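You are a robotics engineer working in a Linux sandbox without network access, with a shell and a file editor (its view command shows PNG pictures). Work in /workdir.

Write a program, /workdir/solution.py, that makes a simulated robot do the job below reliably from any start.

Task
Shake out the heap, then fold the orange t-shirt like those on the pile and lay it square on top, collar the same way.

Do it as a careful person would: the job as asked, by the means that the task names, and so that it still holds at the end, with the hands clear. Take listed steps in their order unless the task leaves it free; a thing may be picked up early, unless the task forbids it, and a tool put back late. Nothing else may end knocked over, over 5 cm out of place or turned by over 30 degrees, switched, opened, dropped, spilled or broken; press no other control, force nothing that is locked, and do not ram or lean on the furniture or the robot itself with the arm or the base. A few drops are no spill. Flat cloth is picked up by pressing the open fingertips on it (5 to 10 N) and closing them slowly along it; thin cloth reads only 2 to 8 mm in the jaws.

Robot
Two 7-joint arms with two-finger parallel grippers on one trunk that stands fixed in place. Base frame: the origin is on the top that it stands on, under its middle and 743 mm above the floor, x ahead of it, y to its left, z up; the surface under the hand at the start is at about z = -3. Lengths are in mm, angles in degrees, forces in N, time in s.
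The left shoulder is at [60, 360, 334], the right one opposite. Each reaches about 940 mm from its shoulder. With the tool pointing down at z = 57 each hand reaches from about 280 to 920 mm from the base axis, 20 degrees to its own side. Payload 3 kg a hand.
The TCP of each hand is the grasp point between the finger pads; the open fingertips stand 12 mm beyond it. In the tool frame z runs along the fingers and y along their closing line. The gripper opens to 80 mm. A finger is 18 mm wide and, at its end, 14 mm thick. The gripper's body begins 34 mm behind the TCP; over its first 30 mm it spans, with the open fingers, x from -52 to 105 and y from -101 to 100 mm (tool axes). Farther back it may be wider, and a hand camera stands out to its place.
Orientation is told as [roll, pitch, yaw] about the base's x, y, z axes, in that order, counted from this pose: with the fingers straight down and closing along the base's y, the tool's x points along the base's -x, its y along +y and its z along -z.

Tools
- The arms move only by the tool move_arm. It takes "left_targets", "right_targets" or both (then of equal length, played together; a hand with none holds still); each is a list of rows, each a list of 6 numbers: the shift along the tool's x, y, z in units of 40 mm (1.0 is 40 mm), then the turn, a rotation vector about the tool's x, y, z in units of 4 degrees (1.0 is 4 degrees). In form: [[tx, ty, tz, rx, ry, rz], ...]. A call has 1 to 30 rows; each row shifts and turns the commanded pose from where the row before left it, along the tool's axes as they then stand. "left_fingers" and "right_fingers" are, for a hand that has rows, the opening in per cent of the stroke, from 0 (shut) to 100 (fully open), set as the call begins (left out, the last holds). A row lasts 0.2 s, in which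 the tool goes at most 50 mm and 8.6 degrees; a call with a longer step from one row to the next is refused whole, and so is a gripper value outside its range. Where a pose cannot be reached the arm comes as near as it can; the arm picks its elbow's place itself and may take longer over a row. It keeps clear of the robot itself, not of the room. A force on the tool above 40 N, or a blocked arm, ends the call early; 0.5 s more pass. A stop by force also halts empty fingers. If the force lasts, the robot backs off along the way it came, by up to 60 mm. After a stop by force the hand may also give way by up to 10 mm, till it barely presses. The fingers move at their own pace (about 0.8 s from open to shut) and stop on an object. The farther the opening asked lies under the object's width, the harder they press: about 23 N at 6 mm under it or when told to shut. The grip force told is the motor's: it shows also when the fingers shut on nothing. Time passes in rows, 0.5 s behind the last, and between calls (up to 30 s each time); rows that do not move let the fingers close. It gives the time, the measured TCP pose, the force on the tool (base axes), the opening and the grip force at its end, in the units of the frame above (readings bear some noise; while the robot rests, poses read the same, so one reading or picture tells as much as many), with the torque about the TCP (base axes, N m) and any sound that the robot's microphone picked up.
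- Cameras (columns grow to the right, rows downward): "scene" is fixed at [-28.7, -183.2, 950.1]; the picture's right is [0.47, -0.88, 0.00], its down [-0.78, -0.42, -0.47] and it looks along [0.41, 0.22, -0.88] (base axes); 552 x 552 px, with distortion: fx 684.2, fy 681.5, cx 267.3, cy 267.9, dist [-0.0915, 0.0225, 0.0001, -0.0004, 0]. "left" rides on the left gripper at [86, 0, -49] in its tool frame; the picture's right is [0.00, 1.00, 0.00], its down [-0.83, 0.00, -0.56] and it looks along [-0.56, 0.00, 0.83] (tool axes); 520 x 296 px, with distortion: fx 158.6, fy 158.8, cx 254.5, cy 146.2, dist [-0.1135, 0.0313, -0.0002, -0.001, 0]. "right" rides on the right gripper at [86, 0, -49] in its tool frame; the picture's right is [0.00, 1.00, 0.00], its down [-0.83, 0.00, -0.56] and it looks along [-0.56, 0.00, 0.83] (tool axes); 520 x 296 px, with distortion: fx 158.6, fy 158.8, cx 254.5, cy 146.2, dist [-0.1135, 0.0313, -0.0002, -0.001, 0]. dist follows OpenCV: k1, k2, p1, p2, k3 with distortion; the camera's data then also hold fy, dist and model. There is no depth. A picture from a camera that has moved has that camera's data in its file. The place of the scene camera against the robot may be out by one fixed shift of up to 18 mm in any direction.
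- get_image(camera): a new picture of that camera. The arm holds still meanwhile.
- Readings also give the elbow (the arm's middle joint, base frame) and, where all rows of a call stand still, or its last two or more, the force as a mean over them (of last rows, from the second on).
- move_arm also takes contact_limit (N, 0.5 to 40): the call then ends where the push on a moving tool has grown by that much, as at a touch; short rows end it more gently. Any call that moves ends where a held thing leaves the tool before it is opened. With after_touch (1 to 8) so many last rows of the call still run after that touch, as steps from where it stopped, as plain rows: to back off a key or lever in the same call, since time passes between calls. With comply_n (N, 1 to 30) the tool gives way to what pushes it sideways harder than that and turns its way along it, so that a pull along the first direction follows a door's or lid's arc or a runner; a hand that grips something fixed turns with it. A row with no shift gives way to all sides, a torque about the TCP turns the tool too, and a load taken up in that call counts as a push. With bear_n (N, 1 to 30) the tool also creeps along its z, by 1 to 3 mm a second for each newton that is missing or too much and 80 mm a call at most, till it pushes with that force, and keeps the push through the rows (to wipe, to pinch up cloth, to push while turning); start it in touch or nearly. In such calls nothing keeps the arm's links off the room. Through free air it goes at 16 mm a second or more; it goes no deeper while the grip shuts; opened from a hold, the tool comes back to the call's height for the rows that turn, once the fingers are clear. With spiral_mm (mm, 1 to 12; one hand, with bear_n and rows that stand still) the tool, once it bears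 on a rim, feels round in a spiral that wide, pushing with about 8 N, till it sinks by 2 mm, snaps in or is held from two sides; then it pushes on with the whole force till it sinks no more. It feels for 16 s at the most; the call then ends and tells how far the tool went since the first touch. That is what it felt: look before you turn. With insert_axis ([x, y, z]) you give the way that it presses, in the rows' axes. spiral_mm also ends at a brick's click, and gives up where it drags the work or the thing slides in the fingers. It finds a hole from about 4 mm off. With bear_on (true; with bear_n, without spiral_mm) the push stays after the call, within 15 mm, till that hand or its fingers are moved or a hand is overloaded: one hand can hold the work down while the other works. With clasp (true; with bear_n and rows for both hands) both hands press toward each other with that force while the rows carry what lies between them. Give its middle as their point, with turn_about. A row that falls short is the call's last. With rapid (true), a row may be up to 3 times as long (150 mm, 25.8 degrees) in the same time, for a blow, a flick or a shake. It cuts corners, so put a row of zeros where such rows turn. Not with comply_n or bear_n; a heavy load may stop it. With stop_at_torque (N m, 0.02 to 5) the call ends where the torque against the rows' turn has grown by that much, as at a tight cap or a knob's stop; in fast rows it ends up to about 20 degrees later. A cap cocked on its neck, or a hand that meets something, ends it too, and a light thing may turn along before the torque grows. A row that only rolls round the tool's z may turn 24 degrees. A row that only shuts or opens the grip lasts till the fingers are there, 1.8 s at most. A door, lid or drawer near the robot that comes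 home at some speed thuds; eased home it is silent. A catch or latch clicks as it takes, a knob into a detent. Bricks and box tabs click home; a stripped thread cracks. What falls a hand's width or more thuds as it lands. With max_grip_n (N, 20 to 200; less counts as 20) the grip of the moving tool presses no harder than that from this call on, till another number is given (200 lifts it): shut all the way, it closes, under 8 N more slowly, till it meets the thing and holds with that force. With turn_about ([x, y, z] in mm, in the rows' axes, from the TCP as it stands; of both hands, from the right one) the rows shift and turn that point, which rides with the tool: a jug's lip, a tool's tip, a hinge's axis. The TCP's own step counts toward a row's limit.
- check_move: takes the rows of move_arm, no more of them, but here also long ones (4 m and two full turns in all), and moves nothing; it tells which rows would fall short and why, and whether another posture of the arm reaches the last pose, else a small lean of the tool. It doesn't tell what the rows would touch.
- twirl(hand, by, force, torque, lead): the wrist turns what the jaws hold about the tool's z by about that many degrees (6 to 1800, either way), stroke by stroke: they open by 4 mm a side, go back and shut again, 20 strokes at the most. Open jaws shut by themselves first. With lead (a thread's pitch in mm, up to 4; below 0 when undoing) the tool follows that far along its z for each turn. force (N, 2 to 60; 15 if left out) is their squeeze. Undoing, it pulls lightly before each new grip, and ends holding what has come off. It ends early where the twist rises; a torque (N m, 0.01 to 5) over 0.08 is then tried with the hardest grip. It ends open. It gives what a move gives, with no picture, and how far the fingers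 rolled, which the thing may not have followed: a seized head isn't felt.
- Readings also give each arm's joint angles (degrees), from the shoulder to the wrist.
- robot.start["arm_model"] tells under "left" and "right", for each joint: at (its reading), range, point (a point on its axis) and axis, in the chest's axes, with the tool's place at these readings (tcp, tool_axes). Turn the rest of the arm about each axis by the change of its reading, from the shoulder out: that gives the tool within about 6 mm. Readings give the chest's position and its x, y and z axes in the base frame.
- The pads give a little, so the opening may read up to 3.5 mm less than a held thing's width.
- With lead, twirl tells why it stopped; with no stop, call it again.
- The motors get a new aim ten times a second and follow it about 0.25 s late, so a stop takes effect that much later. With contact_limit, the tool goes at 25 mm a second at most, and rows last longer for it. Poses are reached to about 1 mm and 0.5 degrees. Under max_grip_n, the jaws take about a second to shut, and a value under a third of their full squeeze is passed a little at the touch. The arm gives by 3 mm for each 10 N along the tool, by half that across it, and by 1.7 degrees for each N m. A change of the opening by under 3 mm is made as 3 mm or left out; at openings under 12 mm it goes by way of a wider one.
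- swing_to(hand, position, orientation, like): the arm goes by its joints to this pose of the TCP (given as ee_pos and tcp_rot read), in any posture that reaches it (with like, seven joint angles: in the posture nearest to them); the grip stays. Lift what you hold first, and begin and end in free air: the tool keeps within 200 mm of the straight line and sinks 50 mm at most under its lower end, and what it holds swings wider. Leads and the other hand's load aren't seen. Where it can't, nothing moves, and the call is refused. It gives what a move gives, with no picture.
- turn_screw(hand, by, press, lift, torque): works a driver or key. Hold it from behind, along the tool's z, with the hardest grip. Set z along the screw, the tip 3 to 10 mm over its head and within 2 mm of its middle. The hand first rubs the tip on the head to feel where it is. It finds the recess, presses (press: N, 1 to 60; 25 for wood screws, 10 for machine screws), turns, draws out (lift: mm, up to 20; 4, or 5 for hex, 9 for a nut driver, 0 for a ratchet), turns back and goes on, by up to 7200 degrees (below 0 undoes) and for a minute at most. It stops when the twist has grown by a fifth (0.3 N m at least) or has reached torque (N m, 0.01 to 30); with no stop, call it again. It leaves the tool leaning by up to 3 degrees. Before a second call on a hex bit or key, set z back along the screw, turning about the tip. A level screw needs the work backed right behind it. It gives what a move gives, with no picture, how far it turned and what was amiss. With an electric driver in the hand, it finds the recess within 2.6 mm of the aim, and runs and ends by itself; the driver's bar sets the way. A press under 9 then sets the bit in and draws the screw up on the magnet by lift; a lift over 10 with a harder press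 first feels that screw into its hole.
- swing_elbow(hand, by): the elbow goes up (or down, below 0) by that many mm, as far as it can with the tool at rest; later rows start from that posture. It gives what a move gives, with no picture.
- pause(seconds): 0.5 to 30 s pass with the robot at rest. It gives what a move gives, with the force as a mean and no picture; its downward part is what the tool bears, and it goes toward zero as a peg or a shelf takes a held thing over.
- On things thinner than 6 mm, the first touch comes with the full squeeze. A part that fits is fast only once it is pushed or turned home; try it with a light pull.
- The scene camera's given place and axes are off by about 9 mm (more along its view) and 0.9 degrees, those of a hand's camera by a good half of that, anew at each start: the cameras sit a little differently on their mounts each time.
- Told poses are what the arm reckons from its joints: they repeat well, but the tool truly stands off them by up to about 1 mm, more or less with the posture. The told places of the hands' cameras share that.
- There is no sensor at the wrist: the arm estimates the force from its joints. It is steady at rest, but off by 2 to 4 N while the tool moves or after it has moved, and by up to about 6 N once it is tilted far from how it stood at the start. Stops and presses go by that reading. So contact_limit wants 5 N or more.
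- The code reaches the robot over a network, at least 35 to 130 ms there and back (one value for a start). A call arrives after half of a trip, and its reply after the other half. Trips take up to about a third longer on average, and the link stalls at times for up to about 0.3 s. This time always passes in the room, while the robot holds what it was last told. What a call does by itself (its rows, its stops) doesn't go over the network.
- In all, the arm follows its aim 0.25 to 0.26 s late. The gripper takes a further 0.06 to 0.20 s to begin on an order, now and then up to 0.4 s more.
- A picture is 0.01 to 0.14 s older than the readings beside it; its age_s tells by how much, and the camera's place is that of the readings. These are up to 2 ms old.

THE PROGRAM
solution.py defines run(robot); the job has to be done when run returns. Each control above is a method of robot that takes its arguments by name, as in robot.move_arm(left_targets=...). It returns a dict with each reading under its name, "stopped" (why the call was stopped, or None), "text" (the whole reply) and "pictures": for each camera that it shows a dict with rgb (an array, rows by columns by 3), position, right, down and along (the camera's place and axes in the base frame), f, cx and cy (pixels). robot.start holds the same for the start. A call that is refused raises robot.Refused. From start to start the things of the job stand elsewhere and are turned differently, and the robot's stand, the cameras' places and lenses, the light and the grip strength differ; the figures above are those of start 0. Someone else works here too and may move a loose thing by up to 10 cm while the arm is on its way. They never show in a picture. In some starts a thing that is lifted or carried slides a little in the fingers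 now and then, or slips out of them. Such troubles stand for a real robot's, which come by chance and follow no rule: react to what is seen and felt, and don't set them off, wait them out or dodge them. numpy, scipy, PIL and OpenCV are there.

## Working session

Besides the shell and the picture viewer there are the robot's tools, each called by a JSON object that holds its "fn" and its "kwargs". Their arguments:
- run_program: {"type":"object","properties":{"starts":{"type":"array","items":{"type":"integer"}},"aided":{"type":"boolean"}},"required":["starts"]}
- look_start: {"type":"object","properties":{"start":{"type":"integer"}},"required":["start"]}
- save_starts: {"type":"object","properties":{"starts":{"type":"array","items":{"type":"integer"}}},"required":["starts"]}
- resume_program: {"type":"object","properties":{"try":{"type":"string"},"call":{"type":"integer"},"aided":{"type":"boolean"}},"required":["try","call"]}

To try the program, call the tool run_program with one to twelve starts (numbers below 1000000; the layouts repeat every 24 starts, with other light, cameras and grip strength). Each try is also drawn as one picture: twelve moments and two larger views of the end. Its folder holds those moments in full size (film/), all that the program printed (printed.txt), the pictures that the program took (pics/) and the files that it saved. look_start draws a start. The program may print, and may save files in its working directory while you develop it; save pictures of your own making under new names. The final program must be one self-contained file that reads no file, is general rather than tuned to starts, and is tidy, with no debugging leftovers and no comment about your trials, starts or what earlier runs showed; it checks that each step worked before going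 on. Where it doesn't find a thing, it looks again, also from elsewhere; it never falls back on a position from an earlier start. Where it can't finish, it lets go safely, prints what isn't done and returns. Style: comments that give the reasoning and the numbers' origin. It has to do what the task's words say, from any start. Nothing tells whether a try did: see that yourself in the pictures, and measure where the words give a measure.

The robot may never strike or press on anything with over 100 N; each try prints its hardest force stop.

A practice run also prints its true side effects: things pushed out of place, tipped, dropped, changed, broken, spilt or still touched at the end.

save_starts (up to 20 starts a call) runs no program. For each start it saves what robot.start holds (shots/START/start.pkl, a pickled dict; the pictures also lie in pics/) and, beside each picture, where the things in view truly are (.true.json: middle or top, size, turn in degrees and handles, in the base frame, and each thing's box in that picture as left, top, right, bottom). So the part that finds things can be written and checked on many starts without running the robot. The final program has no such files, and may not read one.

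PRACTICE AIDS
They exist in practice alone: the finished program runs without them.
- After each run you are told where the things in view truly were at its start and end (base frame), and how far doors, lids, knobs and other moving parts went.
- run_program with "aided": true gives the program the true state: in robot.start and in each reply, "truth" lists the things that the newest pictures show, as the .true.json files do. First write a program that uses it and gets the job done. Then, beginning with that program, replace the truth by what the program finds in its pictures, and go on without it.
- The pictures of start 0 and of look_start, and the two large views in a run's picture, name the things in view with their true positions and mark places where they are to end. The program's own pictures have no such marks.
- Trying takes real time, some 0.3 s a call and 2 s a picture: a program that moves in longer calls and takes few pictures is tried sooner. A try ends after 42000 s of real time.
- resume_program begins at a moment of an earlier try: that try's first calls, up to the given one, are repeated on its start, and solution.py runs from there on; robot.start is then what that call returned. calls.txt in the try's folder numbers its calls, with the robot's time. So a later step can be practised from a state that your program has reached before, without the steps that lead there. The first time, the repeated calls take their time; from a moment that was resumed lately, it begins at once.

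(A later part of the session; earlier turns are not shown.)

View /workdir/view/a.jpg

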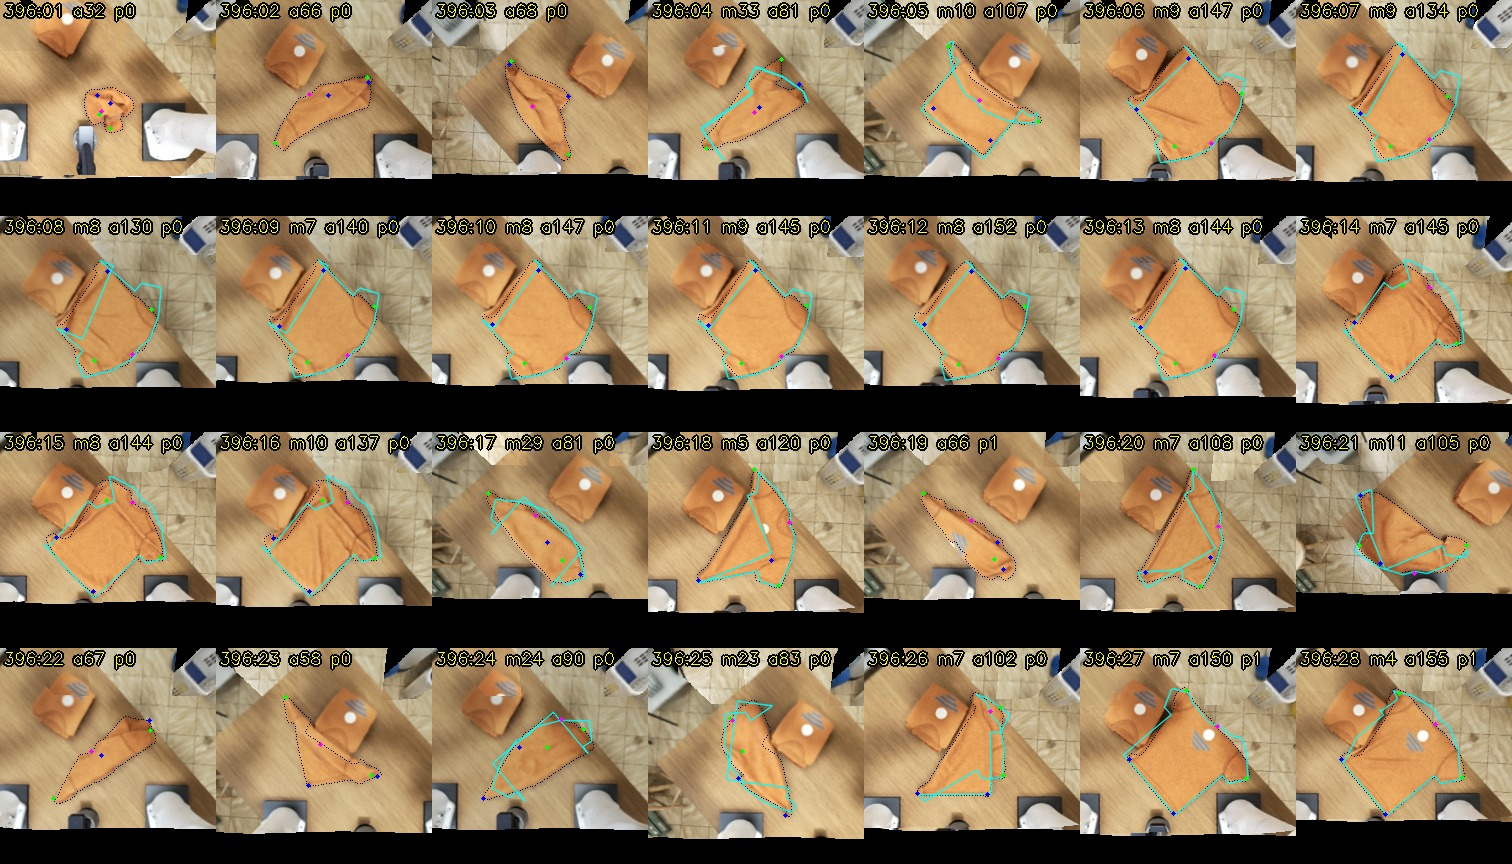

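```bash
cd /workdir && REACH=430 python3 dev/show.py view/a.jpg 7 215 runs/046_start318:0:12 runs/046_start318:28:44; python3 dev/lg.py 046:318 0 99 'PLANS|READY|FLAT|LOOK' 400 | awk '{ if ($1=="LOOK") printf "\n%s:", $2; else if ($1=="PLANS") printf " P%s", $2; else if ($1=="READY") printf " R%s", $2; else printf " %s", $0}' | tr '\n' '|'
```

```text
|1: P60 R-14|2: P50 R-1|3: P40 R-13|4: P40 R-40|5: P40 R-59|6: P40 R-115|7: P60 R37|8: P50 R1|9: P40 R-21|10: R24|11: R31|12: FLAT False flaw 33 [-45 6] P40 R6|13: R33|14: FLAT False flaw 12 [ 7 -165]|15: R8|16: R6|17: R11|18: R12|19:|20: R-10|21: R5|22: R5|23: R-24|24: R7|25: R80|26: R19|27: R16|28: R-7|29: P60 R-4|30: P60 R36|31: P50 R9|32: P40 R-22|33: P60 R35|34: P50 R-21|35: P40 R-25|36: P40 R-26|37: P60 R22|38: P50 R0|39: P60 R37|40: P50 R0|41: P40 R-24|42: R33|43: R33|44: R33|45: FLAT False flaw 30 [ -3 -155] P40 R3
```

View /workdir/view/a.jpg

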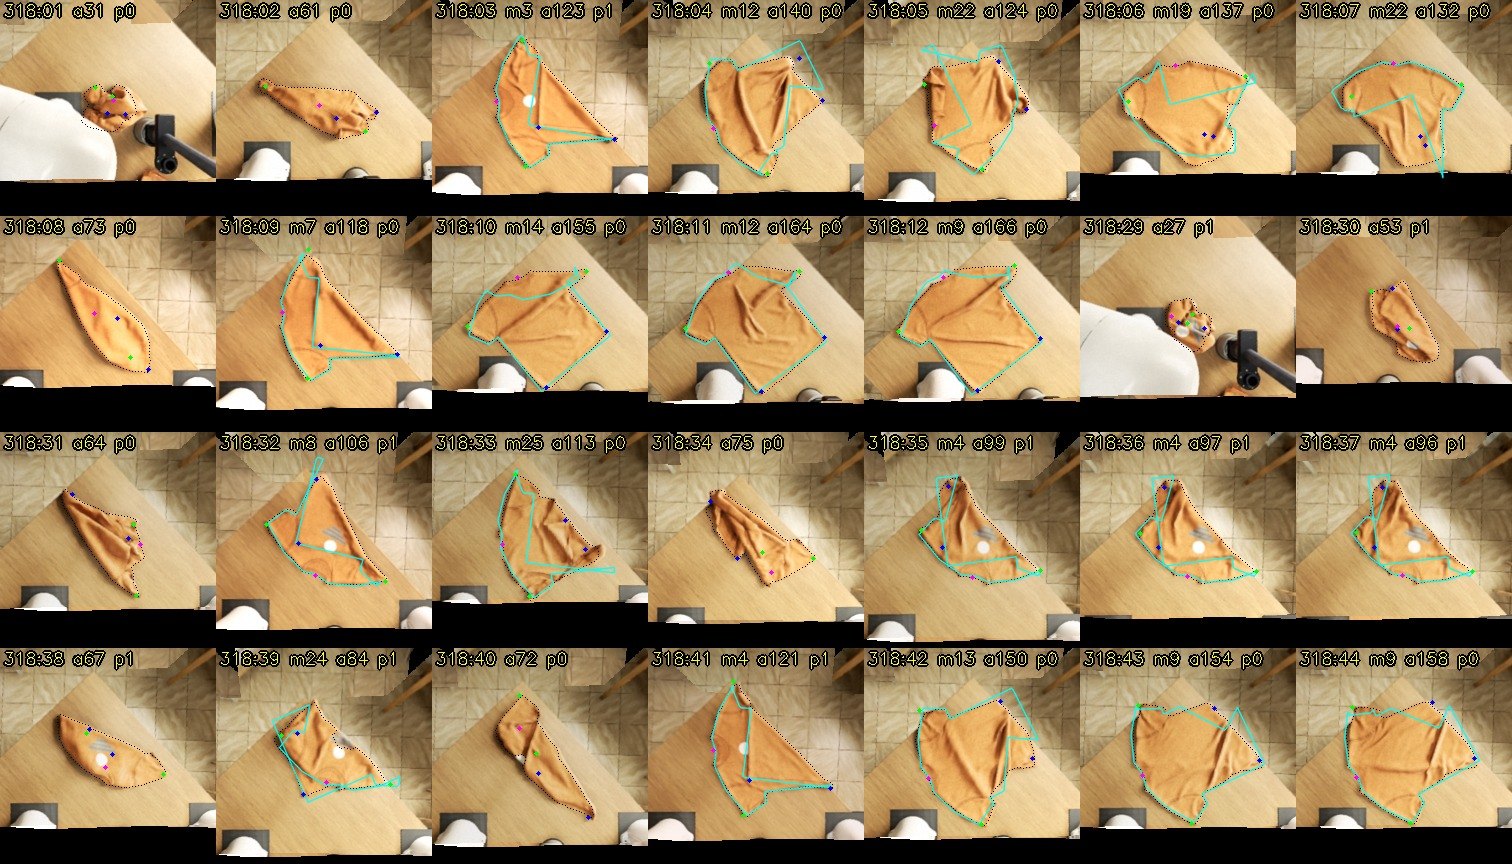

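```bash
cd /workdir && cat > dev/t53.py <<'EOF'
# pictures taken while the packet hangs by the pile
import sys,glob,json,cv2,numpy as np; sys.path.insert(0,'/workdir/dev')
from tile import tile
ims=[];labs=[]
for a in sys.argv[1:]:
    d='runs/'+a.replace(':','_start'); L=open(d+'/calls.txt').read().split('\n')
    ts=[float(l.split()[1][2:]) for l in open(d+'/log.txt') if ' carry>thread ' in l]
    t=ts[2]
    ks=[int(l.split()[0].strip('.:')) for l in L if 'get_image' in l and abs(float([w for w in l.replace('=',' ').split() if '.' in w and w.replace('.','').isdigit()][0])-t)<1.6]
    for k in ks:
        for f in glob.glob(d+f'/pics/{k:03d}_*.png'): ims.append(cv2.resize(cv2.imread(f)[:,90:430],None,fx=.72,fy=.72,interpolation=cv2.INTER_AREA)); labs.append(a)
tile(ims,6,'view/a.jpg',labs)
EOF
grep get_image runs/046_start328/calls.txt | sed -n 30,31p; python3 dev/t53.py 046:328 046:303 046:306 046:310 046:318 046:307;  python3 dev/lg.py 046:328 13 14 'READY|carry>' 170
```

```text
185 351.5 s get_image
186 351.6 s get_image
READY -45 ['right','left'] jointR@7=-10 mastL@11=-4 nearr@7=-2
t=517 carry>pinch 2 0 r:[394,-70,22,36,-17,-4] w14 J[ 25 26 6 137] l:[503,11,20,36,17,-4] w14 J[ 29 35 6 119]
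t=523 carry>bear 12 r:[475,-183,314,36,-17,-0] w6.2 J[-21 -30 42 148] l:[588,-98,312,36,17,0] w7.8 J[34 32 2 75]
t=525 carry>thread 10 r:[189,-174,383,30,-12,-8] w5.9 J[ 11 -88 33 162] l:[309,-100,383,31,18,-0] w7.8 J[ 44 -5 11 118]
t=528 carry>thread 11 r:[-18,-206,450,76,26,-31] w5.9 J[ 43 -79 46 138] l:[72,-98,450,42,38,-8] w7.6 J[ 56 -35 20 142]
t=532 carry>thread 18 r:[-214,-351,381,35,-17,51] w5.3 J[145 -97 60 169] l:[-100,-269,383,12,35,-2] w7.6 J[ 65 10 34 106]
t=535 carry>thread 8 r:[-214,-350,271,34,-11,26] w5.3 J[140 -84 64 170] l:[-100,-269,271,1,20,-7] w7.6 J[ 71 17 31 111]
t=541 carry>thread 23 r:[-262,-280,191,57,62,-81] w5.6 J[111 41 44 116] l:[-149,-200,191,27,67,17] w7.6 J[ 43 37 58 124]
t=545 carry>thread 16 r:[-322,-198,93,44,-3,-15] w5.0 J[122 14 32 142] l:[-194,-148,124,28,74,44] w7.6 J[ 52 53 48 113]
t=546 carry>thread 3 r:[-340,-172,69,42,-7,-20] w5.0 J[138 21 15 132] l:[-212,-159,122,31,77,44] w7.3 J[ 53 56 50 113]
t=548 carry>release 9 32 r:[-374,-140,116,41,-8,-19] w32 J[137 20 16 123] l:[-192,-165,129,29,79,41] w32 J[ 51 55 50 112]
```

View /workdir/view/a.jpg

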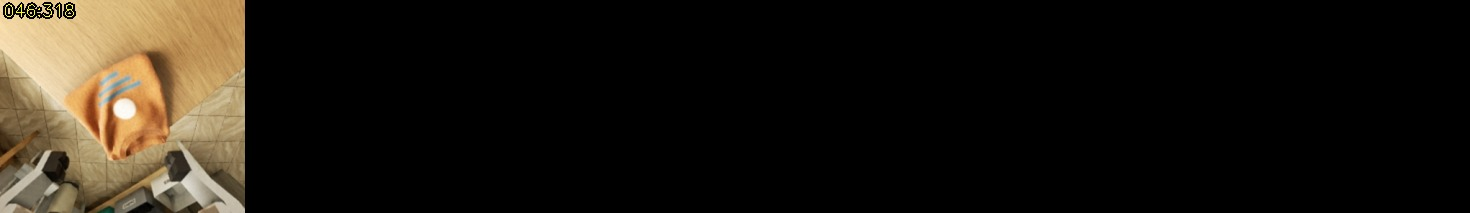

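```bash
cd /workdir && wc -l src/*.py && cat src/40_plan.py
```

```text
   135 src/10_base.py
   356 src/20_arms.py
   231 src/30_vision.py
   191 src/35_shirt.py
    73 src/37_relief.py
   582 src/40_plan.py
   558 src/50_job.py
  2126 total
# ---------------------------------------------------------------- where there is room

# Plans count heights from the table. A "hold" is a pair of poses, left and right of a heading;
# a "place" is a frame as [x, y, angle]; a "merit" is the least room that is left, in mm.
AMPLE = 30                        # more room than this is no better
FINGER_SPAN = 56                  # between the middles of the fingers, opened for a pinch
ON_TABLE = FINGERTIP + 2          # the TCP's height in a pinch
STEP_OFF = 35                     # opening fingers step ahead, or the rear one pushes the cloth back
ROBOT_FEET = (box(-100, 135, 275, 445), box(-100, 135, -445, -275), 52 * heading(np.arange(0, 360, 30)))
FOOT_PLATES = (box(-110, 160, 260, 460), box(-110, 160, -460, -260))      # thin: cloth may lie on them


def hold(points, z, angle, tilt=0):
    """Poses for two hands at points to the left and right of a heading, closing along it.

    The cameras point away from each other. A positive tilt points the fingertips ahead.
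    """
    sides = np.array([1, -1])
    z, angle, tilt = (np.asarray(v, float)[..., None] for v in (z, angle, tilt))
    span = norm(np.diff(points, axis=-2))
    # Hands that are close lean apart, to make room for the wrists.
    return pose(points, z, angle - 90 * sides, np.interp(span, (0, 1, 120, 270), (0, -20, -20, 0)), tilt * sides)


def pinch_at(left, right):
    """A series of one hold, on the table, closing across the line between its points."""
    points = np.array([left, right], float)
    return hold(points, ON_TABLE, angle_of(points[0] - points[1]) - 90)[None]


def abreast(middle, angle, span):
    half = left_of(heading(angle)) * np.asarray(span)[..., None] / 2
    return np.stack([middle + half, middle - half], -2)


def in_places(local, places):
    """Points or poses of a local frame in the base frame, for each place of that frame."""
    places = places.reshape(places.shape[:-1] + (1,) * (local.ndim - 1) + (3,))
    ahead = heading(places[..., 2])
    xy = places[..., :2] + local[..., :1] * ahead + local[..., 1:2] * left_of(ahead)
    if local.shape[-1] == 2:
        return xy
    return pose(xy, local[..., 2], local[..., 3] + places[..., 2], local[..., 4], local[..., 5])


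def ranked(plans, least_score):
    return sorted([plan for plan in plans if plan[0] > least_score], key=lambda plan: -plan[0])


def probes_of(outline):
    edge = outline_points(outline, 30)
    return np.vstack([outline, edge, (edge[::2] + edge.mean(0)) / 2])


def best_by_heading(places, merits, sector, count):
    """The indices of the best few places in each sector of headings."""
    order = np.argsort(-merits)
    sectors = places[order, 2] % 360 // sector
    return np.concatenate([order[sectors == k][:count] for k in np.unique(sectors)])


def best_places(rate, fresh):
    """Search about the given places for the best ones at each heading; gives their merits too."""
    dice = np.random.default_rng(0)
    places, merits = np.zeros((0, 3)), np.zeros(0)
    for spread in (30, 15, 8, 0):
        places, merits = np.vstack([places, fresh]), np.append(merits, rate(fresh))
        keep = best_by_heading(places, merits, 10, 6)
        keep = keep[merits[keep] > merits.max() - 70]
        places, merits = places[keep], merits[keep]
        fresh = dice.choice(places, 600) + spread * dice.normal(size=(600, 3)) * [1, 1, 0.3]
    return places, merits


class Room:
    """Where on the table cloth can lie and be pinched."""

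    def __init__(self, table, pile):
        grid = self.grid = Grid(table.origin, 790, 8)
        on_table = depth_in_box(table.to_local(grid.xy), TABLE_SIZE)
        from_robot = -grid.depth_in(grid.fill(*ROBOT_FEET))
        from_things = np.minimum(from_robot, -grid.depth_in(grid.fill(pile.to_base(PILE_OUTLINE))))
        self.pile, self.before_pile = pile, pile.moved((PILE_SIZE[0] + 55, 0))
        self.on_table, self.from_robot = on_table, from_robot
        # The open shirt stays before the mast: it doesn't fit between that and an arm's foot.
        self.for_cloth = np.float32(np.min([AMPLE * (1 + on_table / OVERHANG), 1.5 * from_things, grid.xy[..., 0] + 20], 0))
        self.for_packet = np.minimum(on_table + OVERHANG / 2, from_robot)
        # No lean of the hand makes room for a fingertip, so that counts double.
        self.for_finger = 2 * np.min([on_table - 6, from_things - 18, -grid.depth_in(grid.fill(*FOOT_PLATES)) - 10], 0)

    def fingers(self, poses):
        return self.grid.sample(self.for_finger, abreast(poses[..., :2], poses[..., 3], FINGER_SPAN)).min(-1)

    def grip(self, cloth, point, depth):
        """The place nearest to a point that lies so deep in the cloth, with room to pinch."""
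        places = cloth.grid.xy[cloth.depth >= min(depth, cloth.depth.max())]
        cramped = np.maximum(0.8 * FINGER_SPAN - self.grid.sample(self.for_finger, places), 0)
        return places[(norm(places - point) + cramped).argmin()]

    def floor(self, xy):
        return PILE_HEIGHT * (depth_in_box(self.pile.to_local(xy), PILE_SIZE) > -15)

    def over_pile(self, poses):
        """How far a hand's body keeps from the pile. Heights are better known, so they count more."""
        corners = underside(poses)
        beside = -depth_in_box(self.pile.to_local(corners[..., :2]), PILE_SIZE) - 30
        top = PILE_HEIGHT + np.interp(poses[..., 2:3], (25, 60), (2, PACKET_THICKNESS))
        return np.maximum(beside, 4 * (corners[..., 2] - top)).min(-1)

    def keeps_off(self, way):
        """Whether the hand stays off the pile, and its fingertips off any edge."""
        return self.over_pile(way).min() > -12 and (way[0, 2] > PILE_HEIGHT or self.fingers(way[0]) > -22)

    def margin(self, ways):
        *own, between = clearances(ways)      # the hands can still lean away from each other
        return least([*own, np.maximum(between, between / 2), *map(self.over_pile, ways.values())])

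    def roomier(self, hand, way, may_turn):
        """A hand's way with its camera on the side on which it has more room."""
        options = leaned(hand, unwound(hand, np.array([way, turned_round(way)])))
        room = least(own_clearances(*arm_shape(hand, options)) + [self.over_pile(options)])
        turn = may_turn & (np.minimum(room[1], AMPLE) > room[0] + 5)
        return np.where(turn[..., None, None], options[1], options[0])

    def manned(self, holds):
        """The ways for each choice of hands that could go through a series of holds.

        Holds whose two points coincide are for one hand. Hands that are close together have no
        room for a camera between them.
        """
        span = norm(holds[..., 0, :2] - holds[..., 1, :2]).min(-1)
        crews = (HANDS, HANDS[::-1]) if span.any() else (HANDS[:1], HANDS[1:])
        return [{hand: self.roomier(hand, holds[..., side, :], (span == 0) | (span > 290))
                 for side, hand in enumerate(crew)} for crew in crews]

    def lying(self, outline, places):
        return self.grid.sample(self.for_cloth, in_places(probes_of(outline), places)).min(-1)

    def reaching(self, holds, places):
        return np.max([self.margin(ways) for ways in self.manned(in_places(holds, places))], axis=0)

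    def holding(self, holds, places):
        return np.minimum(self.fingers(in_places(holds[0], places)).min(-1), self.reaching(holds, places))

    def laying(self, length, width, places):
        """The merit of places for hands that come down to them, a width apart, with cloth of a length."""
        behind = np.linspace(0, length + DRAG, 6)
        return self.reaching(hold(abreast(np.outer(behind, (-1, 0)), 0, width), 23 + 0.9 * behind, 0 * behind), places)

    def places(self, outline, later):
        """The best places to lay an outline in; later(places) rates what is to be done there."""
        grid, angles, rooms = self.grid, np.arange(0, 360, 10), []
        for angle in angles:
            cells = np.int32(np.round(Frame((0, 0), angle).to_base(probes_of(outline)) / grid.cell))
            kernel = np.zeros((2 * abs(cells).max() + 1,) * 2, np.uint8)
            kernel[tuple(cells.T + abs(cells).max())] = 1
            rooms.append(cv2.erode(self.for_cloth, kernel, borderValue=-999))
        turn, row, column = np.nonzero(rooms > np.minimum(np.max(rooms) - 50, 0))
        roomy = np.random.default_rng(0).permutation(np.column_stack([grid.xy[row, column], angles[turn]]))

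        def rate(places):
            merits = np.minimum([self.lying(outline, places), later(places)], AMPLE)
            return 0.8 * merits.min(0) + 0.2 * merits.max(0)

        return best_places(rate, roomy[:1500])


def descend(misses, start, lowest, highest):
    """Least squares by damped Newton steps, for a function that rates many trials at once."""
    best, units, stalls = start[None], np.eye(len(start)), 0
    for _ in range(40):
        # Where two clearances are equally tight, only a wide probe shows the way between them.
        here, probe = misses(best)[0], (0.3, 2, 7)[stalls]
        slopes = (misses(best + probe * units) - (misses(best - probe * units) if stalls else here)) / (probe * (1 + bool(stalls)))
        slopes[(np.clip(best - slopes @ here, lowest, highest) == best)[0]] = 0
        steps = [np.linalg.solve(slopes @ slopes.T + damping * units, slopes @ here) for damping in np.logspace(-4, 1, 11)]
        trials = np.clip(best - steps, lowest, highest)
        costs = norm(misses(trials))
        if costs.min() < norm(here) - 0.05:
            best, stalls = trials[[costs.argmin()]], 0
        elif (stalls := stalls + 1) > 2 or norm(here) < 4:
            break
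    return best


def eased(room, course, numbers=(), wanted=AMPLE / 2):
    """A scored plan whose hands lean and turn a little, so that the arms have the room wanted.

    course(numbers) gives the ways and the costs of those numbers; each number is given as
    (first guess, lowest, highest).
    """
    guess, lowest, highest = np.reshape(numbers, (-1, 3)).T
    course = functools.lru_cache(course)
    first, _ = course(tuple(guess))
    plain = np.array(list(first.values()))
    # An arm that reaches past the mast to the other side has to stay before it, and leans that way.
    passing = [hand for hand, way in first.items() if way[0, 0] > 0 > SIDE[hand] * room.pile.origin[1]]
    leans = np.array([(through_gap if hand in passing else leaned)(hand, way) - way for hand, way in first.items()])[..., 3:]
    # Where the hand presses, both fingertips have to be down and to close the right way.
    presses = plain[..., 2] - room.floor(plain[..., :2]) < ON_TABLE + 7
    prices = np.where(presses[..., None], (1 / 4, 1 / 10, 0), (1 / 12, 1 / 16, 1 / 16))
    leans[prices == 0] = 0

    def leaning(trials):
        ways, costs = zip(*(course(tuple(trial[:len(guess)])) for trial in trials))
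        ways = np.array([list(each.values()) for each in ways])
        tilts = trials[:, len(guess):].reshape(-1, *leans.shape)
        ways[..., 3:] += tilts
        return dict(zip(first, np.swapaxes(ways, 0, 1))), [np.array(costs), tilts * prices, np.diff(tilts, axis=2) / 16]

    def shortfalls(trials):
        ways, costs = leaning(trials)
        ways = divided(ways, 1 + norm(np.diff(plain[0, :, :4], axis=0)) / 60)
        rooms = [clearance - wanted for clearance in clearances(ways)]
        for hand, way in ways.items():
            rooms += [room.over_pile(way), 4 * (underside(way)[..., 2].min(-1) - PACKET_THICKNESS)]
            if hand in passing:
                rooms.append(8 * (SIDE[hand] * bearing(hand, elbow_and_wrist(hand, way)[1]) + 100))
        costs += [np.minimum(left, 0) / 2 for left in np.broadcast_arrays(*rooms)]
        return np.hstack([cost.reshape(len(cost), -1) for cost in costs])

    best = descend(shortfalls, np.append(guess, leans), np.append(lowest, np.where(prices, -80, 0)),
                   np.append(highest, np.where(prices, 80, 0)))
    log('eased', round(-norm(shortfalls(best))[0]), best[0, :len(guess)], list(first), abs(best)[0, len(guess):].reshape(-1, 3).max(0), why(room, part(leaning(best)[0], 0)))
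    return -norm(shortfalls(best))[0], part(leaning(best)[0], 0)


# ---------------------------------------------------------------- plans for shaking out

DRAG = 40                         # hanging cloth is dragged so far as it is laid, to draw it out
HANGING = 6                       # the pose of a lay's way at which the cloth hangs free
NEARLY_FLAT = 0.8 * FLAT.area
DIAGONAL = 545                    # from a grip at a cuff to the hem's far corner


def lay_plans(room, points, angle, middle, length, width, places, merits, lead=0):
    """Scored ways that take the cloth up at one or two points, let it hang and lay it down.

    A place is where the hands let go, a width apart, and the heading on which they get there.
    The left point leads: it hangs so much higher and is laid so much farther; the right one lags.
    """
    start = points.mean(0)
    hang = places[:, :2] - (length + DRAG) * heading(places[:, 2])
    # It is first peeled up toward its own middle, so that it isn't dragged over anything.
    carried = np.array([0, 0, 0, 0.25, 0.5, 0.75, 1, 1, 1, 1, 1, 1, 1])
    laid = np.array([0, 0.5, 0.85, 1, 1 + STEP_OFF / (length + DRAG)])
    xy = (start + middle) / 2 + carried[:, None] * (hang - (start + middle) / 2)[:, None]
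    xy[:, :2] = start
    xy[:, -5:] += laid[:, None] * (places[:, :2] - hang)[:, None]
    top = length + PILE_HEIGHT + 25
    z = [ON_TABLE, 55, *top * np.array([0.55, 0.8, 0.95, 1, 1, 1]), *np.interp(laid, (0, 1), (length + 15, 23))]
    spans = np.where(np.arange(len(z)) <= HANGING, norm(points[0] - points[-1]), width)
    plans = []
    for turn in ((places[:, 2] - angle) % 360 - extra for extra in (0, 360)):
        angles = angle + carried * turn[:, None]
        holds = hold(abreast(xy, angles, spans), z, angles)
        holds[:, 3:-2, :, 2] += lead * MIRROR
        holds[:, -2:, :, :2] += lead * MIRROR[:, None] * heading(angles[:, -2:, None])
        for ways in room.manned(holds):
            at_pinch = min(room.margin(part(ways, np.s_[0, :1])), *room.fingers(holds[0, 0]))
            if at_pinch > -30:
                reach = room.margin({hand: along_way(way, [*range(2, 13), 8.3, 8.7, 9.5]) for hand, way in ways.items()})
                scores = np.minimum(merits, reach + 5) + np.minimum(np.maximum(merits, reach), 0) + min(at_pinch, 10) - abs(turn) / 20
                plans += [(scores[k], {hand: way[k] for hand, way in ways.items()})
                          for k in best_by_heading(places, scores, 15, 1) if reach[k] > -50]
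    return plans


def plans_by_tip(room, cloth, tips):
    """Hung from one point, the shirt is drawn into a strip whose far end is a corner."""
    places = room.places(box(-DIAGONAL, 20, -100, 100), lambda places: np.min(
< truncated lines 281-338 >
...rn plans


SPOTS = np.array([spot * (1, side) for spot in (HEM, (CUFF + CUFF_LOW) / 2, NECK + (10, 0)) for side in (1, -1)])
SLIGHT_LACK = np.repeat([18, 22, 11], 2)      # at these spots; a pleat below the neck would end up on top
GROSS_LACK = np.repeat([140, 55, 80], 2)      # more than this is a fold, which no stroke draws out


def lack_at_spots(cloth, frame):
    """How far the flat shirt falls short at the hem's corners, the cuffs and, counted from the hem, the neck."""
    spots = SPOTS.copy()
    for neck in spots[-2:]:
        neck[0] += min(cloth.edge_from(frame, (200, neck[1]), (-1, 0))[0], 15)
    return cloth.lack(frame.to_base(spots))


def stroke_plans(room, cloth, frame, spot, lack):
    """One hand presses near the cloth's edge and draws it outward to a spot, by a little more than it lacks."""
    outward = unit(spot - FLAT.middle)
    edge = cloth.edge_from(frame, FLAT.middle, outward)
    start, angle = room.grip(cloth, frame.to_base(edge - 32 * outward), 22), frame.angle + angle_of(outward)
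    plans = []
    for share, across in itertools.product((1, 0.7, 0.4), (90, 0)):
        xy = start + np.outer([0, share * min(lack + 10, 80)], heading(angle))
        holds = hold(abreast(xy, 0, 0), ON_TABLE, [angle + across] * 2)
        if room.fingers(holds).min() > -22:
            plans += [(min(room.margin(ways), 0) + 30 * share + across / 30, ways) for ways in room.manned(holds)]
    return plans


# ---------------------------------------------------------------- plans for folding

SIDE_GRIPS = np.array([[22, HEM[1]], [340, 255]])     # the hem's corner and the cuff
DROP = 14                         # lower fingertips would drag the cloth that they sweep over
SIDE_BITE, END_BITE = 24, 30      # the inner finger comes down so far in from the cloth's edge
BESIDE = 10                       # and the outer one so far beside it


def fold_holds(edges, creases, angle, bite, drops):
    """Holds that take two points of the cloth's edge over a crease, toward a heading.

    The fingertips let go at the heights drops, and sweep on to unroll what they have pinched.
    """
    ahead = heading(angle)
    order = np.argsort(-edges @ left_of(ahead))
    radius = ((creases - edges) @ ahead - bite / 4)[order]
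    swung = np.array([0, 0, 0.85, 1.15, 1.85, 2, 2])[:, None]
    along = np.maximum(swung * radius, bite)
    along[0] = (bite - BESIDE) / 2
    along[-1] += bite + 22
    # Tilted ahead, the outer finger reaches the table beside the cloth and gets under its edge.
    holds = hold(edges[order] + along[..., None] * ahead, FINGERTIP, angle, [EDGE_TILT, 5, 0, -5, -10, 0, 5])
    # The path is lower than a circle, so that the flap stays slack and doesn't lift the rest.
    holds[..., 2] += np.take(drops, order) + 0.8 * (1 - abs(swung - 1)) * (radius - bite / 2) + 3 * (swung < 2)
    holds[0, :, 2] = ON_TABLE + 2
    return holds


def side_holds(side, edges, bite):
    """Toward the hem the crease slants inward, and the hem's corner goes square across it."""
    holds = fold_holds(edges, np.outer((HEM_CREASE + 3, CREASE + TOP), (0, side)), -90 * side, bite, (DROP, DROP + 3))
    at_hem = holds[:, holds[0, :, 0].argmin()]
    at_hem[:, 0] += abs(at_hem[:, 1] - at_hem[0, 1]) * SLANT
    return holds
TOP, SLANT = 0, 0.12


def side_fold(side, cloth, frame, bite):
    return side_holds(side, np.array([cloth.edge_from(frame, (x, 0), (0, side)) for x in SIDE_GRIPS[:, 0]]), bite)


def end_fold(cloth, frame, bite):
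    """The collar's half goes over the rest; the crease takes up about 15 mm of it."""
    beside_neck = [cloth.edge_from(frame, (385, 0), (0, side)) - (0, 18 * side) for side in (1, -1)]
    edges = np.array([cloth.edge_from(frame, point, (1, 0)) for point in beside_neck])
    return fold_holds(edges, (frame.to_local(cloth.edge)[:, 0].max() - PILE_SIZE[0] - 15, 0), 180, bite, (DROP + 8,) * 2)


def side_fold_merits(room, places):
    return np.array([room.holding(side_holds(side, SIDE_GRIPS * (1, side), SIDE_BITE)[::2], places) for side in (1, -1)])


def slide_plans(room, frame, outline, press, later, lead):
    """Scored ways that press on the cloth and slide it, to where later(places) is good enough.

    Cloth that reaches far from the fingers can only be pulled, in the direction lead.
    """
    middle, body = outline.mean(0), np.clip(outline, (-np.inf, -CREASE), (np.inf, CREASE))
    here, shares = frame.place, np.linspace(0, 1, 7)[:, None]

    def paths(places):
        """The cloth turns about its middle."""
        steps = here + shares * (places - here)[:, None]
        middles = in_places(middle, steps)
        steps[..., :2] += middles[:, :1] + shares * (middles[:, -1:] - middles[:, :1]) - middles
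        return steps

    def rate(places):
        merits = [later(places), room.lying(outline, paths(places)[:, 2:]).min(-1) + 15,
                  AMPLE + 2 * room.grid.sample(room.on_table, in_places(body, places)).min(-1),
                  room.holding(press, places), np.full(len(places), AMPLE)]
        moves = frame.to_local(in_places(outline, places)) - outline
        if lead is not None:
            merits.append((moves @ lead - 0.7 * abs(moves @ left_of(lead))).min(-1) + AMPLE)
        return np.min(merits, axis=0) - norm(moves).mean(-1) / 12

    dice = np.random.default_rng(0)
    by_pile = frame.moved(*frame.offset_of(room.before_pile)).place
    places = np.vstack([dice.normal(about, spread, (400, 3)) for about, spread in (
        (here, (30, 30, 8)), (here, (90, 90, 25)), (here, (150, 150, 100)), (by_pile, (30, 30, 8)))])
    places[:, :2] += in_places(middle, here * (0, 0, 1)) - in_places(middle, places * (0, 0, 1))
    places, merits = best_places(rate, places)
    plans = []
    for ways in room.manned(in_places(press[0], paths(places))):
        scores = merits + 2 * np.minimum(room.margin(ways), 0)
        plans += [(scores[k], {hand: way[k] for hand, way in ways.items()}) for k in np.argsort(-scores)[:3]]
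    return plans


# ---------------------------------------------------------------- plans for stacking

# The folded shirt, the "packet", is always held at its folded edge, where no layer can escape.
ON_PILE = PILE_HEIGHT + FINGERTIP + 14        # the TCP's height as it lets go over the pile
# Laying it, a hand goes through these distances from the pile's folded edge and heights, from
# where the hanging end first touches; the cloth then neither slides nor bunches.
LAYING = np.array([(236, PILE_HEIGHT + 229), (152, PILE_HEIGHT + 150), (50, PILE_HEIGHT + 50), (18, ON_PILE)], float)
OVER_PILE = 6                     # the pose of a carry's way at which the packet hangs by the pile
GAP = np.array([[250, 140], [20, 180]])       # the way between the mast and an arm
GRIP = 68                         # from the middle; held farther out, the side flaps would be drawn open
SPREAD = 97                       # the mean distance of its weight from its middle


def folded_edge(ys, inward):
    return np.array([[inward - PILE_SIZE[0] / 2, y] for y in ys])


def misplacement(packet, pile):
    """How far the packet's worst edge lies from the pile's."""
    return abs(pile.to_local(packet.to_base(PACKET.outline)) - PACKET.outline).max()


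def carry_course(room, packet, hands, turned, numbers):
    """Two hands hang the packet from its corners and lay it on the pile, collar first.

    Where the farther arm can't follow, its hand may let go at some height, and the packet may be
    laid short, on an arc, to be dragged on afterwards. A turned hand has its camera inward.
    """
    *detours, lift, short, bend, height = numbers
    arc = short / 160 * np.degrees(bend / 100)
    axle = 2 * SPREAD ** 2 / PILE_SIZE[0]         # a dragged packet follows like a trailer
    goal = room.pile.moved((axle, 0) + short * heading(arc / 2), arc).moved((-axle, 0))
    top, floor = LAYING[0, 1] + 45, room.floor(packet.to_base(folded_edge([0], END_BITE)[0]))
    lifting = np.array([((END_BITE - BESIDE) / 2, floor + ON_TABLE + 6), (END_BITE, floor + 42), (140, floor + 184), (160, top)])
    laying = np.vstack([(LAYING[0, 0], top + lift / 2), LAYING, LAYING[-1] + (-STEP_OFF, 6)])
    middles = np.vstack([frame.to_base(folded_edge([0], x)) for frame, steps in ((packet, lifting), (goal, laying)) for x, _ in steps])
    detours, turn = np.reshape(detours, (2, 3)), wrap(goal.angle - packet.angle)
    behind_mast = room.pile.origin[0] < 0 < packet.origin[0]
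    via = GAP * (1, np.sign(room.pile.origin[1])) if behind_mast else along_way(middles[3:5], (1 / 3, 2 / 3))
    middles = np.insert(middles, 4, via + detours[:, :2], axis=0)
    angles = packet.angle + 180 + np.array([0] * 4 + [*turn * np.array([1, 2]) / 3 + detours[:, 2]] + [turn] * 6)
    spans = 2 * GRIP + 5 * (np.arange(len(angles)) > 1)        # the hands part to keep the edge taut
    holds = hold(abreast(middles, angles, spans), [*lifting[:, 1], top + lift / 2, top + lift, *laying[:, 1]], angles,
                 [-EDGE_TILT, -5] + [0] * 7 + [-5, -15, -15])
    far = np.argmax([norm(room.pile.origin - SHOULDER[hand][:2]) for hand in hands])
    last = np.interp(ON_PILE + height, *LAYING[::-1, ::-1].T) - max(STEP_OFF - 2 * height, 0), ON_PILE + height
    behind, above = np.maximum(last - laying, 0).T
    # The hand that stays behind comes inward, or the cloth between the hands would be torn from them.
    inward = np.pad(spans[-1] - np.sqrt(spans[-1] ** 2 - behind[:-1] ** 2 - above[:-1] ** 2), (0, 1), "edge")
    holds[OVER_PILE:, far, :3] += np.column_stack([np.outer(behind, goal.x) + np.outer(inward, MIRROR[far] * goal.y), above])
    ways = {hand: unwound(hand, turned_round(way) if about else way) for hand, way, about in zip(hands, np.swapaxes(holds, 0, 1), turned)}
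    # The hanging packet has to pass the mast and the arms' feet, and to find room where it lands.
    sides = abreast(middles[3:-3], angles[3:-3], PILE_SIZE[1])
    swept = ndimage.zoom(sides, (3, 2, 1), order=1, mode="nearest").reshape(-1, 2)
    rooms = room.grid.sample(room.from_robot, swept) - 20, room.grid.sample(room.for_packet, goal.to_base(PACKET.edge[::3]))
    return ways, np.concatenate([np.minimum(np.concatenate(rooms), 0) / 5, detours.ravel() / 60,
                                 [lift / 60, short / 12, bend / 25, height / 5]])


def carry_plans(room, packet, wanted, least_score):
    """The best few scored ways for the carry, worked out from several first guesses."""
    plans = []
    for (height, short), turned, hands in itertools.product(
            ((0, 0), (45, 0), (45, 80), (45, 160)), ((0, 0), (0, 1), (1, 0)), (HANDS, HANDS[::-1])):
        numbers = [(0, -300, 300), (0, -300, 300), (0, -80, 80)] * 2 + [
            (120 if height else 10, 0, 200), (short, 0, 180), (0, -50, 50), (height, 0, GRIP)]
        course = functools.partial(carry_course, room, packet, hands, turned)
        ways, _ = course(np.array(numbers)[:, 0])
        crossed = (ways["left"] - ways["right"])[[0, OVER_PILE], 1].min() < -110
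        if not crossed and least(clearances({hand: leaned(hand, way[:1]) for hand, way in ways.items()})) > -25:
            plans.append(eased(room, course, numbers, wanted))
            if plans[-1][0] > -6:
                break
    return ranked(plans, least_score)[:4]


def dragged(packet, grip, path):
    """The packet's frames as a point of it is drawn along a path; it turns freely about that point."""
    frames = [packet]
    for step, point in zip(np.diff(path, axis=0), path[1:]):
        lever = frames[-1].to_base(grip) - frames[-1].origin
        turn = np.degrees(step @ left_of(lever) / (lever @ lever + SPREAD ** 2))
        frames.append(Frame(point, frames[-1].angle + turn).moved(-grip))
    return frames


def drag_plans(room, packet):
    """One hand drags the packet onto the pile by that point of its folded edge that squares it best."""
    pile, shares = room.pile, np.linspace(0, 1, 9)
    drags = []
    for grip, bow in itertools.product(folded_edge(range(-80, 81, 20), END_BITE / 2), np.linspace(-0.3, 0.3, 21)):
        start, end = packet.to_base(grip), pile.to_base(grip)
        path = start + np.outer(shares, end - start) + np.outer(bow * np.sin(np.pi * shares), left_of(end - start))
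        frames = dragged(packet, grip, path)
        off = misplacement(frames[-1], pile)
        # Cloth can't be pushed, and a packet that meets the pile askew would shove it.
        if (off < min(0.7 * misplacement(packet, pile), 30) and (end - start) @ unit(start - packet.origin) > -4
                and all(abs(wrap(frame.angle - pile.angle)) < 30 for frame in frames)
                and room.grid.sample(room.from_robot, path[:5]).min() > CREASE - 25 - abs(grip[1])):
            drags.append((off + abs(grip[1]) * norm(end - start) / 400 + 10 * abs(bow), path))
    plans = []
    for cost, path in (min(own, key=lambda drag: drag[0]) for _, own in itertools.groupby(drags, lambda drag: drag[1][0, 0])):
        # Held lower, the drooping corners would catch on the pile's edge and push it along.
        lift = np.minimum(np.where(shares < 0.5, 1 / 3, 0.7 * (1 - shares)) * norm(path[-1] - path[0]), 50)
        plans += pull_plans(room, path, ON_PILE + lift, packet.angle, 3 * cost)
    return plans


def pull_plans(room, path, heights, first, cost):
    """One hand pinches the packet's folded edge and takes it along a path, from a first heading to the pile's."""
    floor, last = room.floor(path[0]), room.pile.angle
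    xy = np.vstack([path[0] + np.outer((-BESIDE / 2, END_BITE / 2), heading(first)), path, path[-1] - STEP_OFF * heading(last)])
    angles = first + 180 + np.array([0, 0, *np.linspace(0, 1, len(path)), 1]) * wrap(last - first)
    holds = hold(abreast(xy, angles, 0), [floor + ON_TABLE + 6, floor + 30, *heights, ON_PILE + 6], angles,
                 [-EDGE_TILT, -5] + [0] * (len(path) - 1) + [-10, -10])
    return [(min(room.margin(ways), AMPLE) - cost, ways) for ways in room.manned(holds)]


def tug_plans(room, cloth, packet):
    """One hand draws a corner of the folded edge outward, if it can the one that lies farthest within the pile's."""
    pile = room.pile
    outline = pile.to_local(cloth.edge)
    outward = np.array([(-1, 1), (-1, -1)])
    corners = outline[(outline @ outward.T).argmax(0)]
    # A packet that is shorter than the pile is to lack as much at either end.
    length = np.clip(outline[:, 0].max() - corners[:, 0].mean(), 224, PILE_SIZE[0])
    lacks = np.maximum((length / 2 - 5, CREASE - 13) - corners * outward, 0)      # the corners are round
    log('TUG', corners.ravel(), lacks.ravel())
    plans = []
    for corner, lack, out in zip(corners, lacks, outward):
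        start = Frame(pile.to_base(corner), packet.angle).to_base(-out * (END_BITE / 2 - 3, 17))
        path = start + np.outer((0, 0.5, 1), pile.to_base(lack * out) - pile.origin)
        if norm(lack) > 10:
            plans += pull_plans(room, path, ON_PILE + np.array([8, 12, 0]), packet.angle, -4 * norm(lack))
    return plans
```

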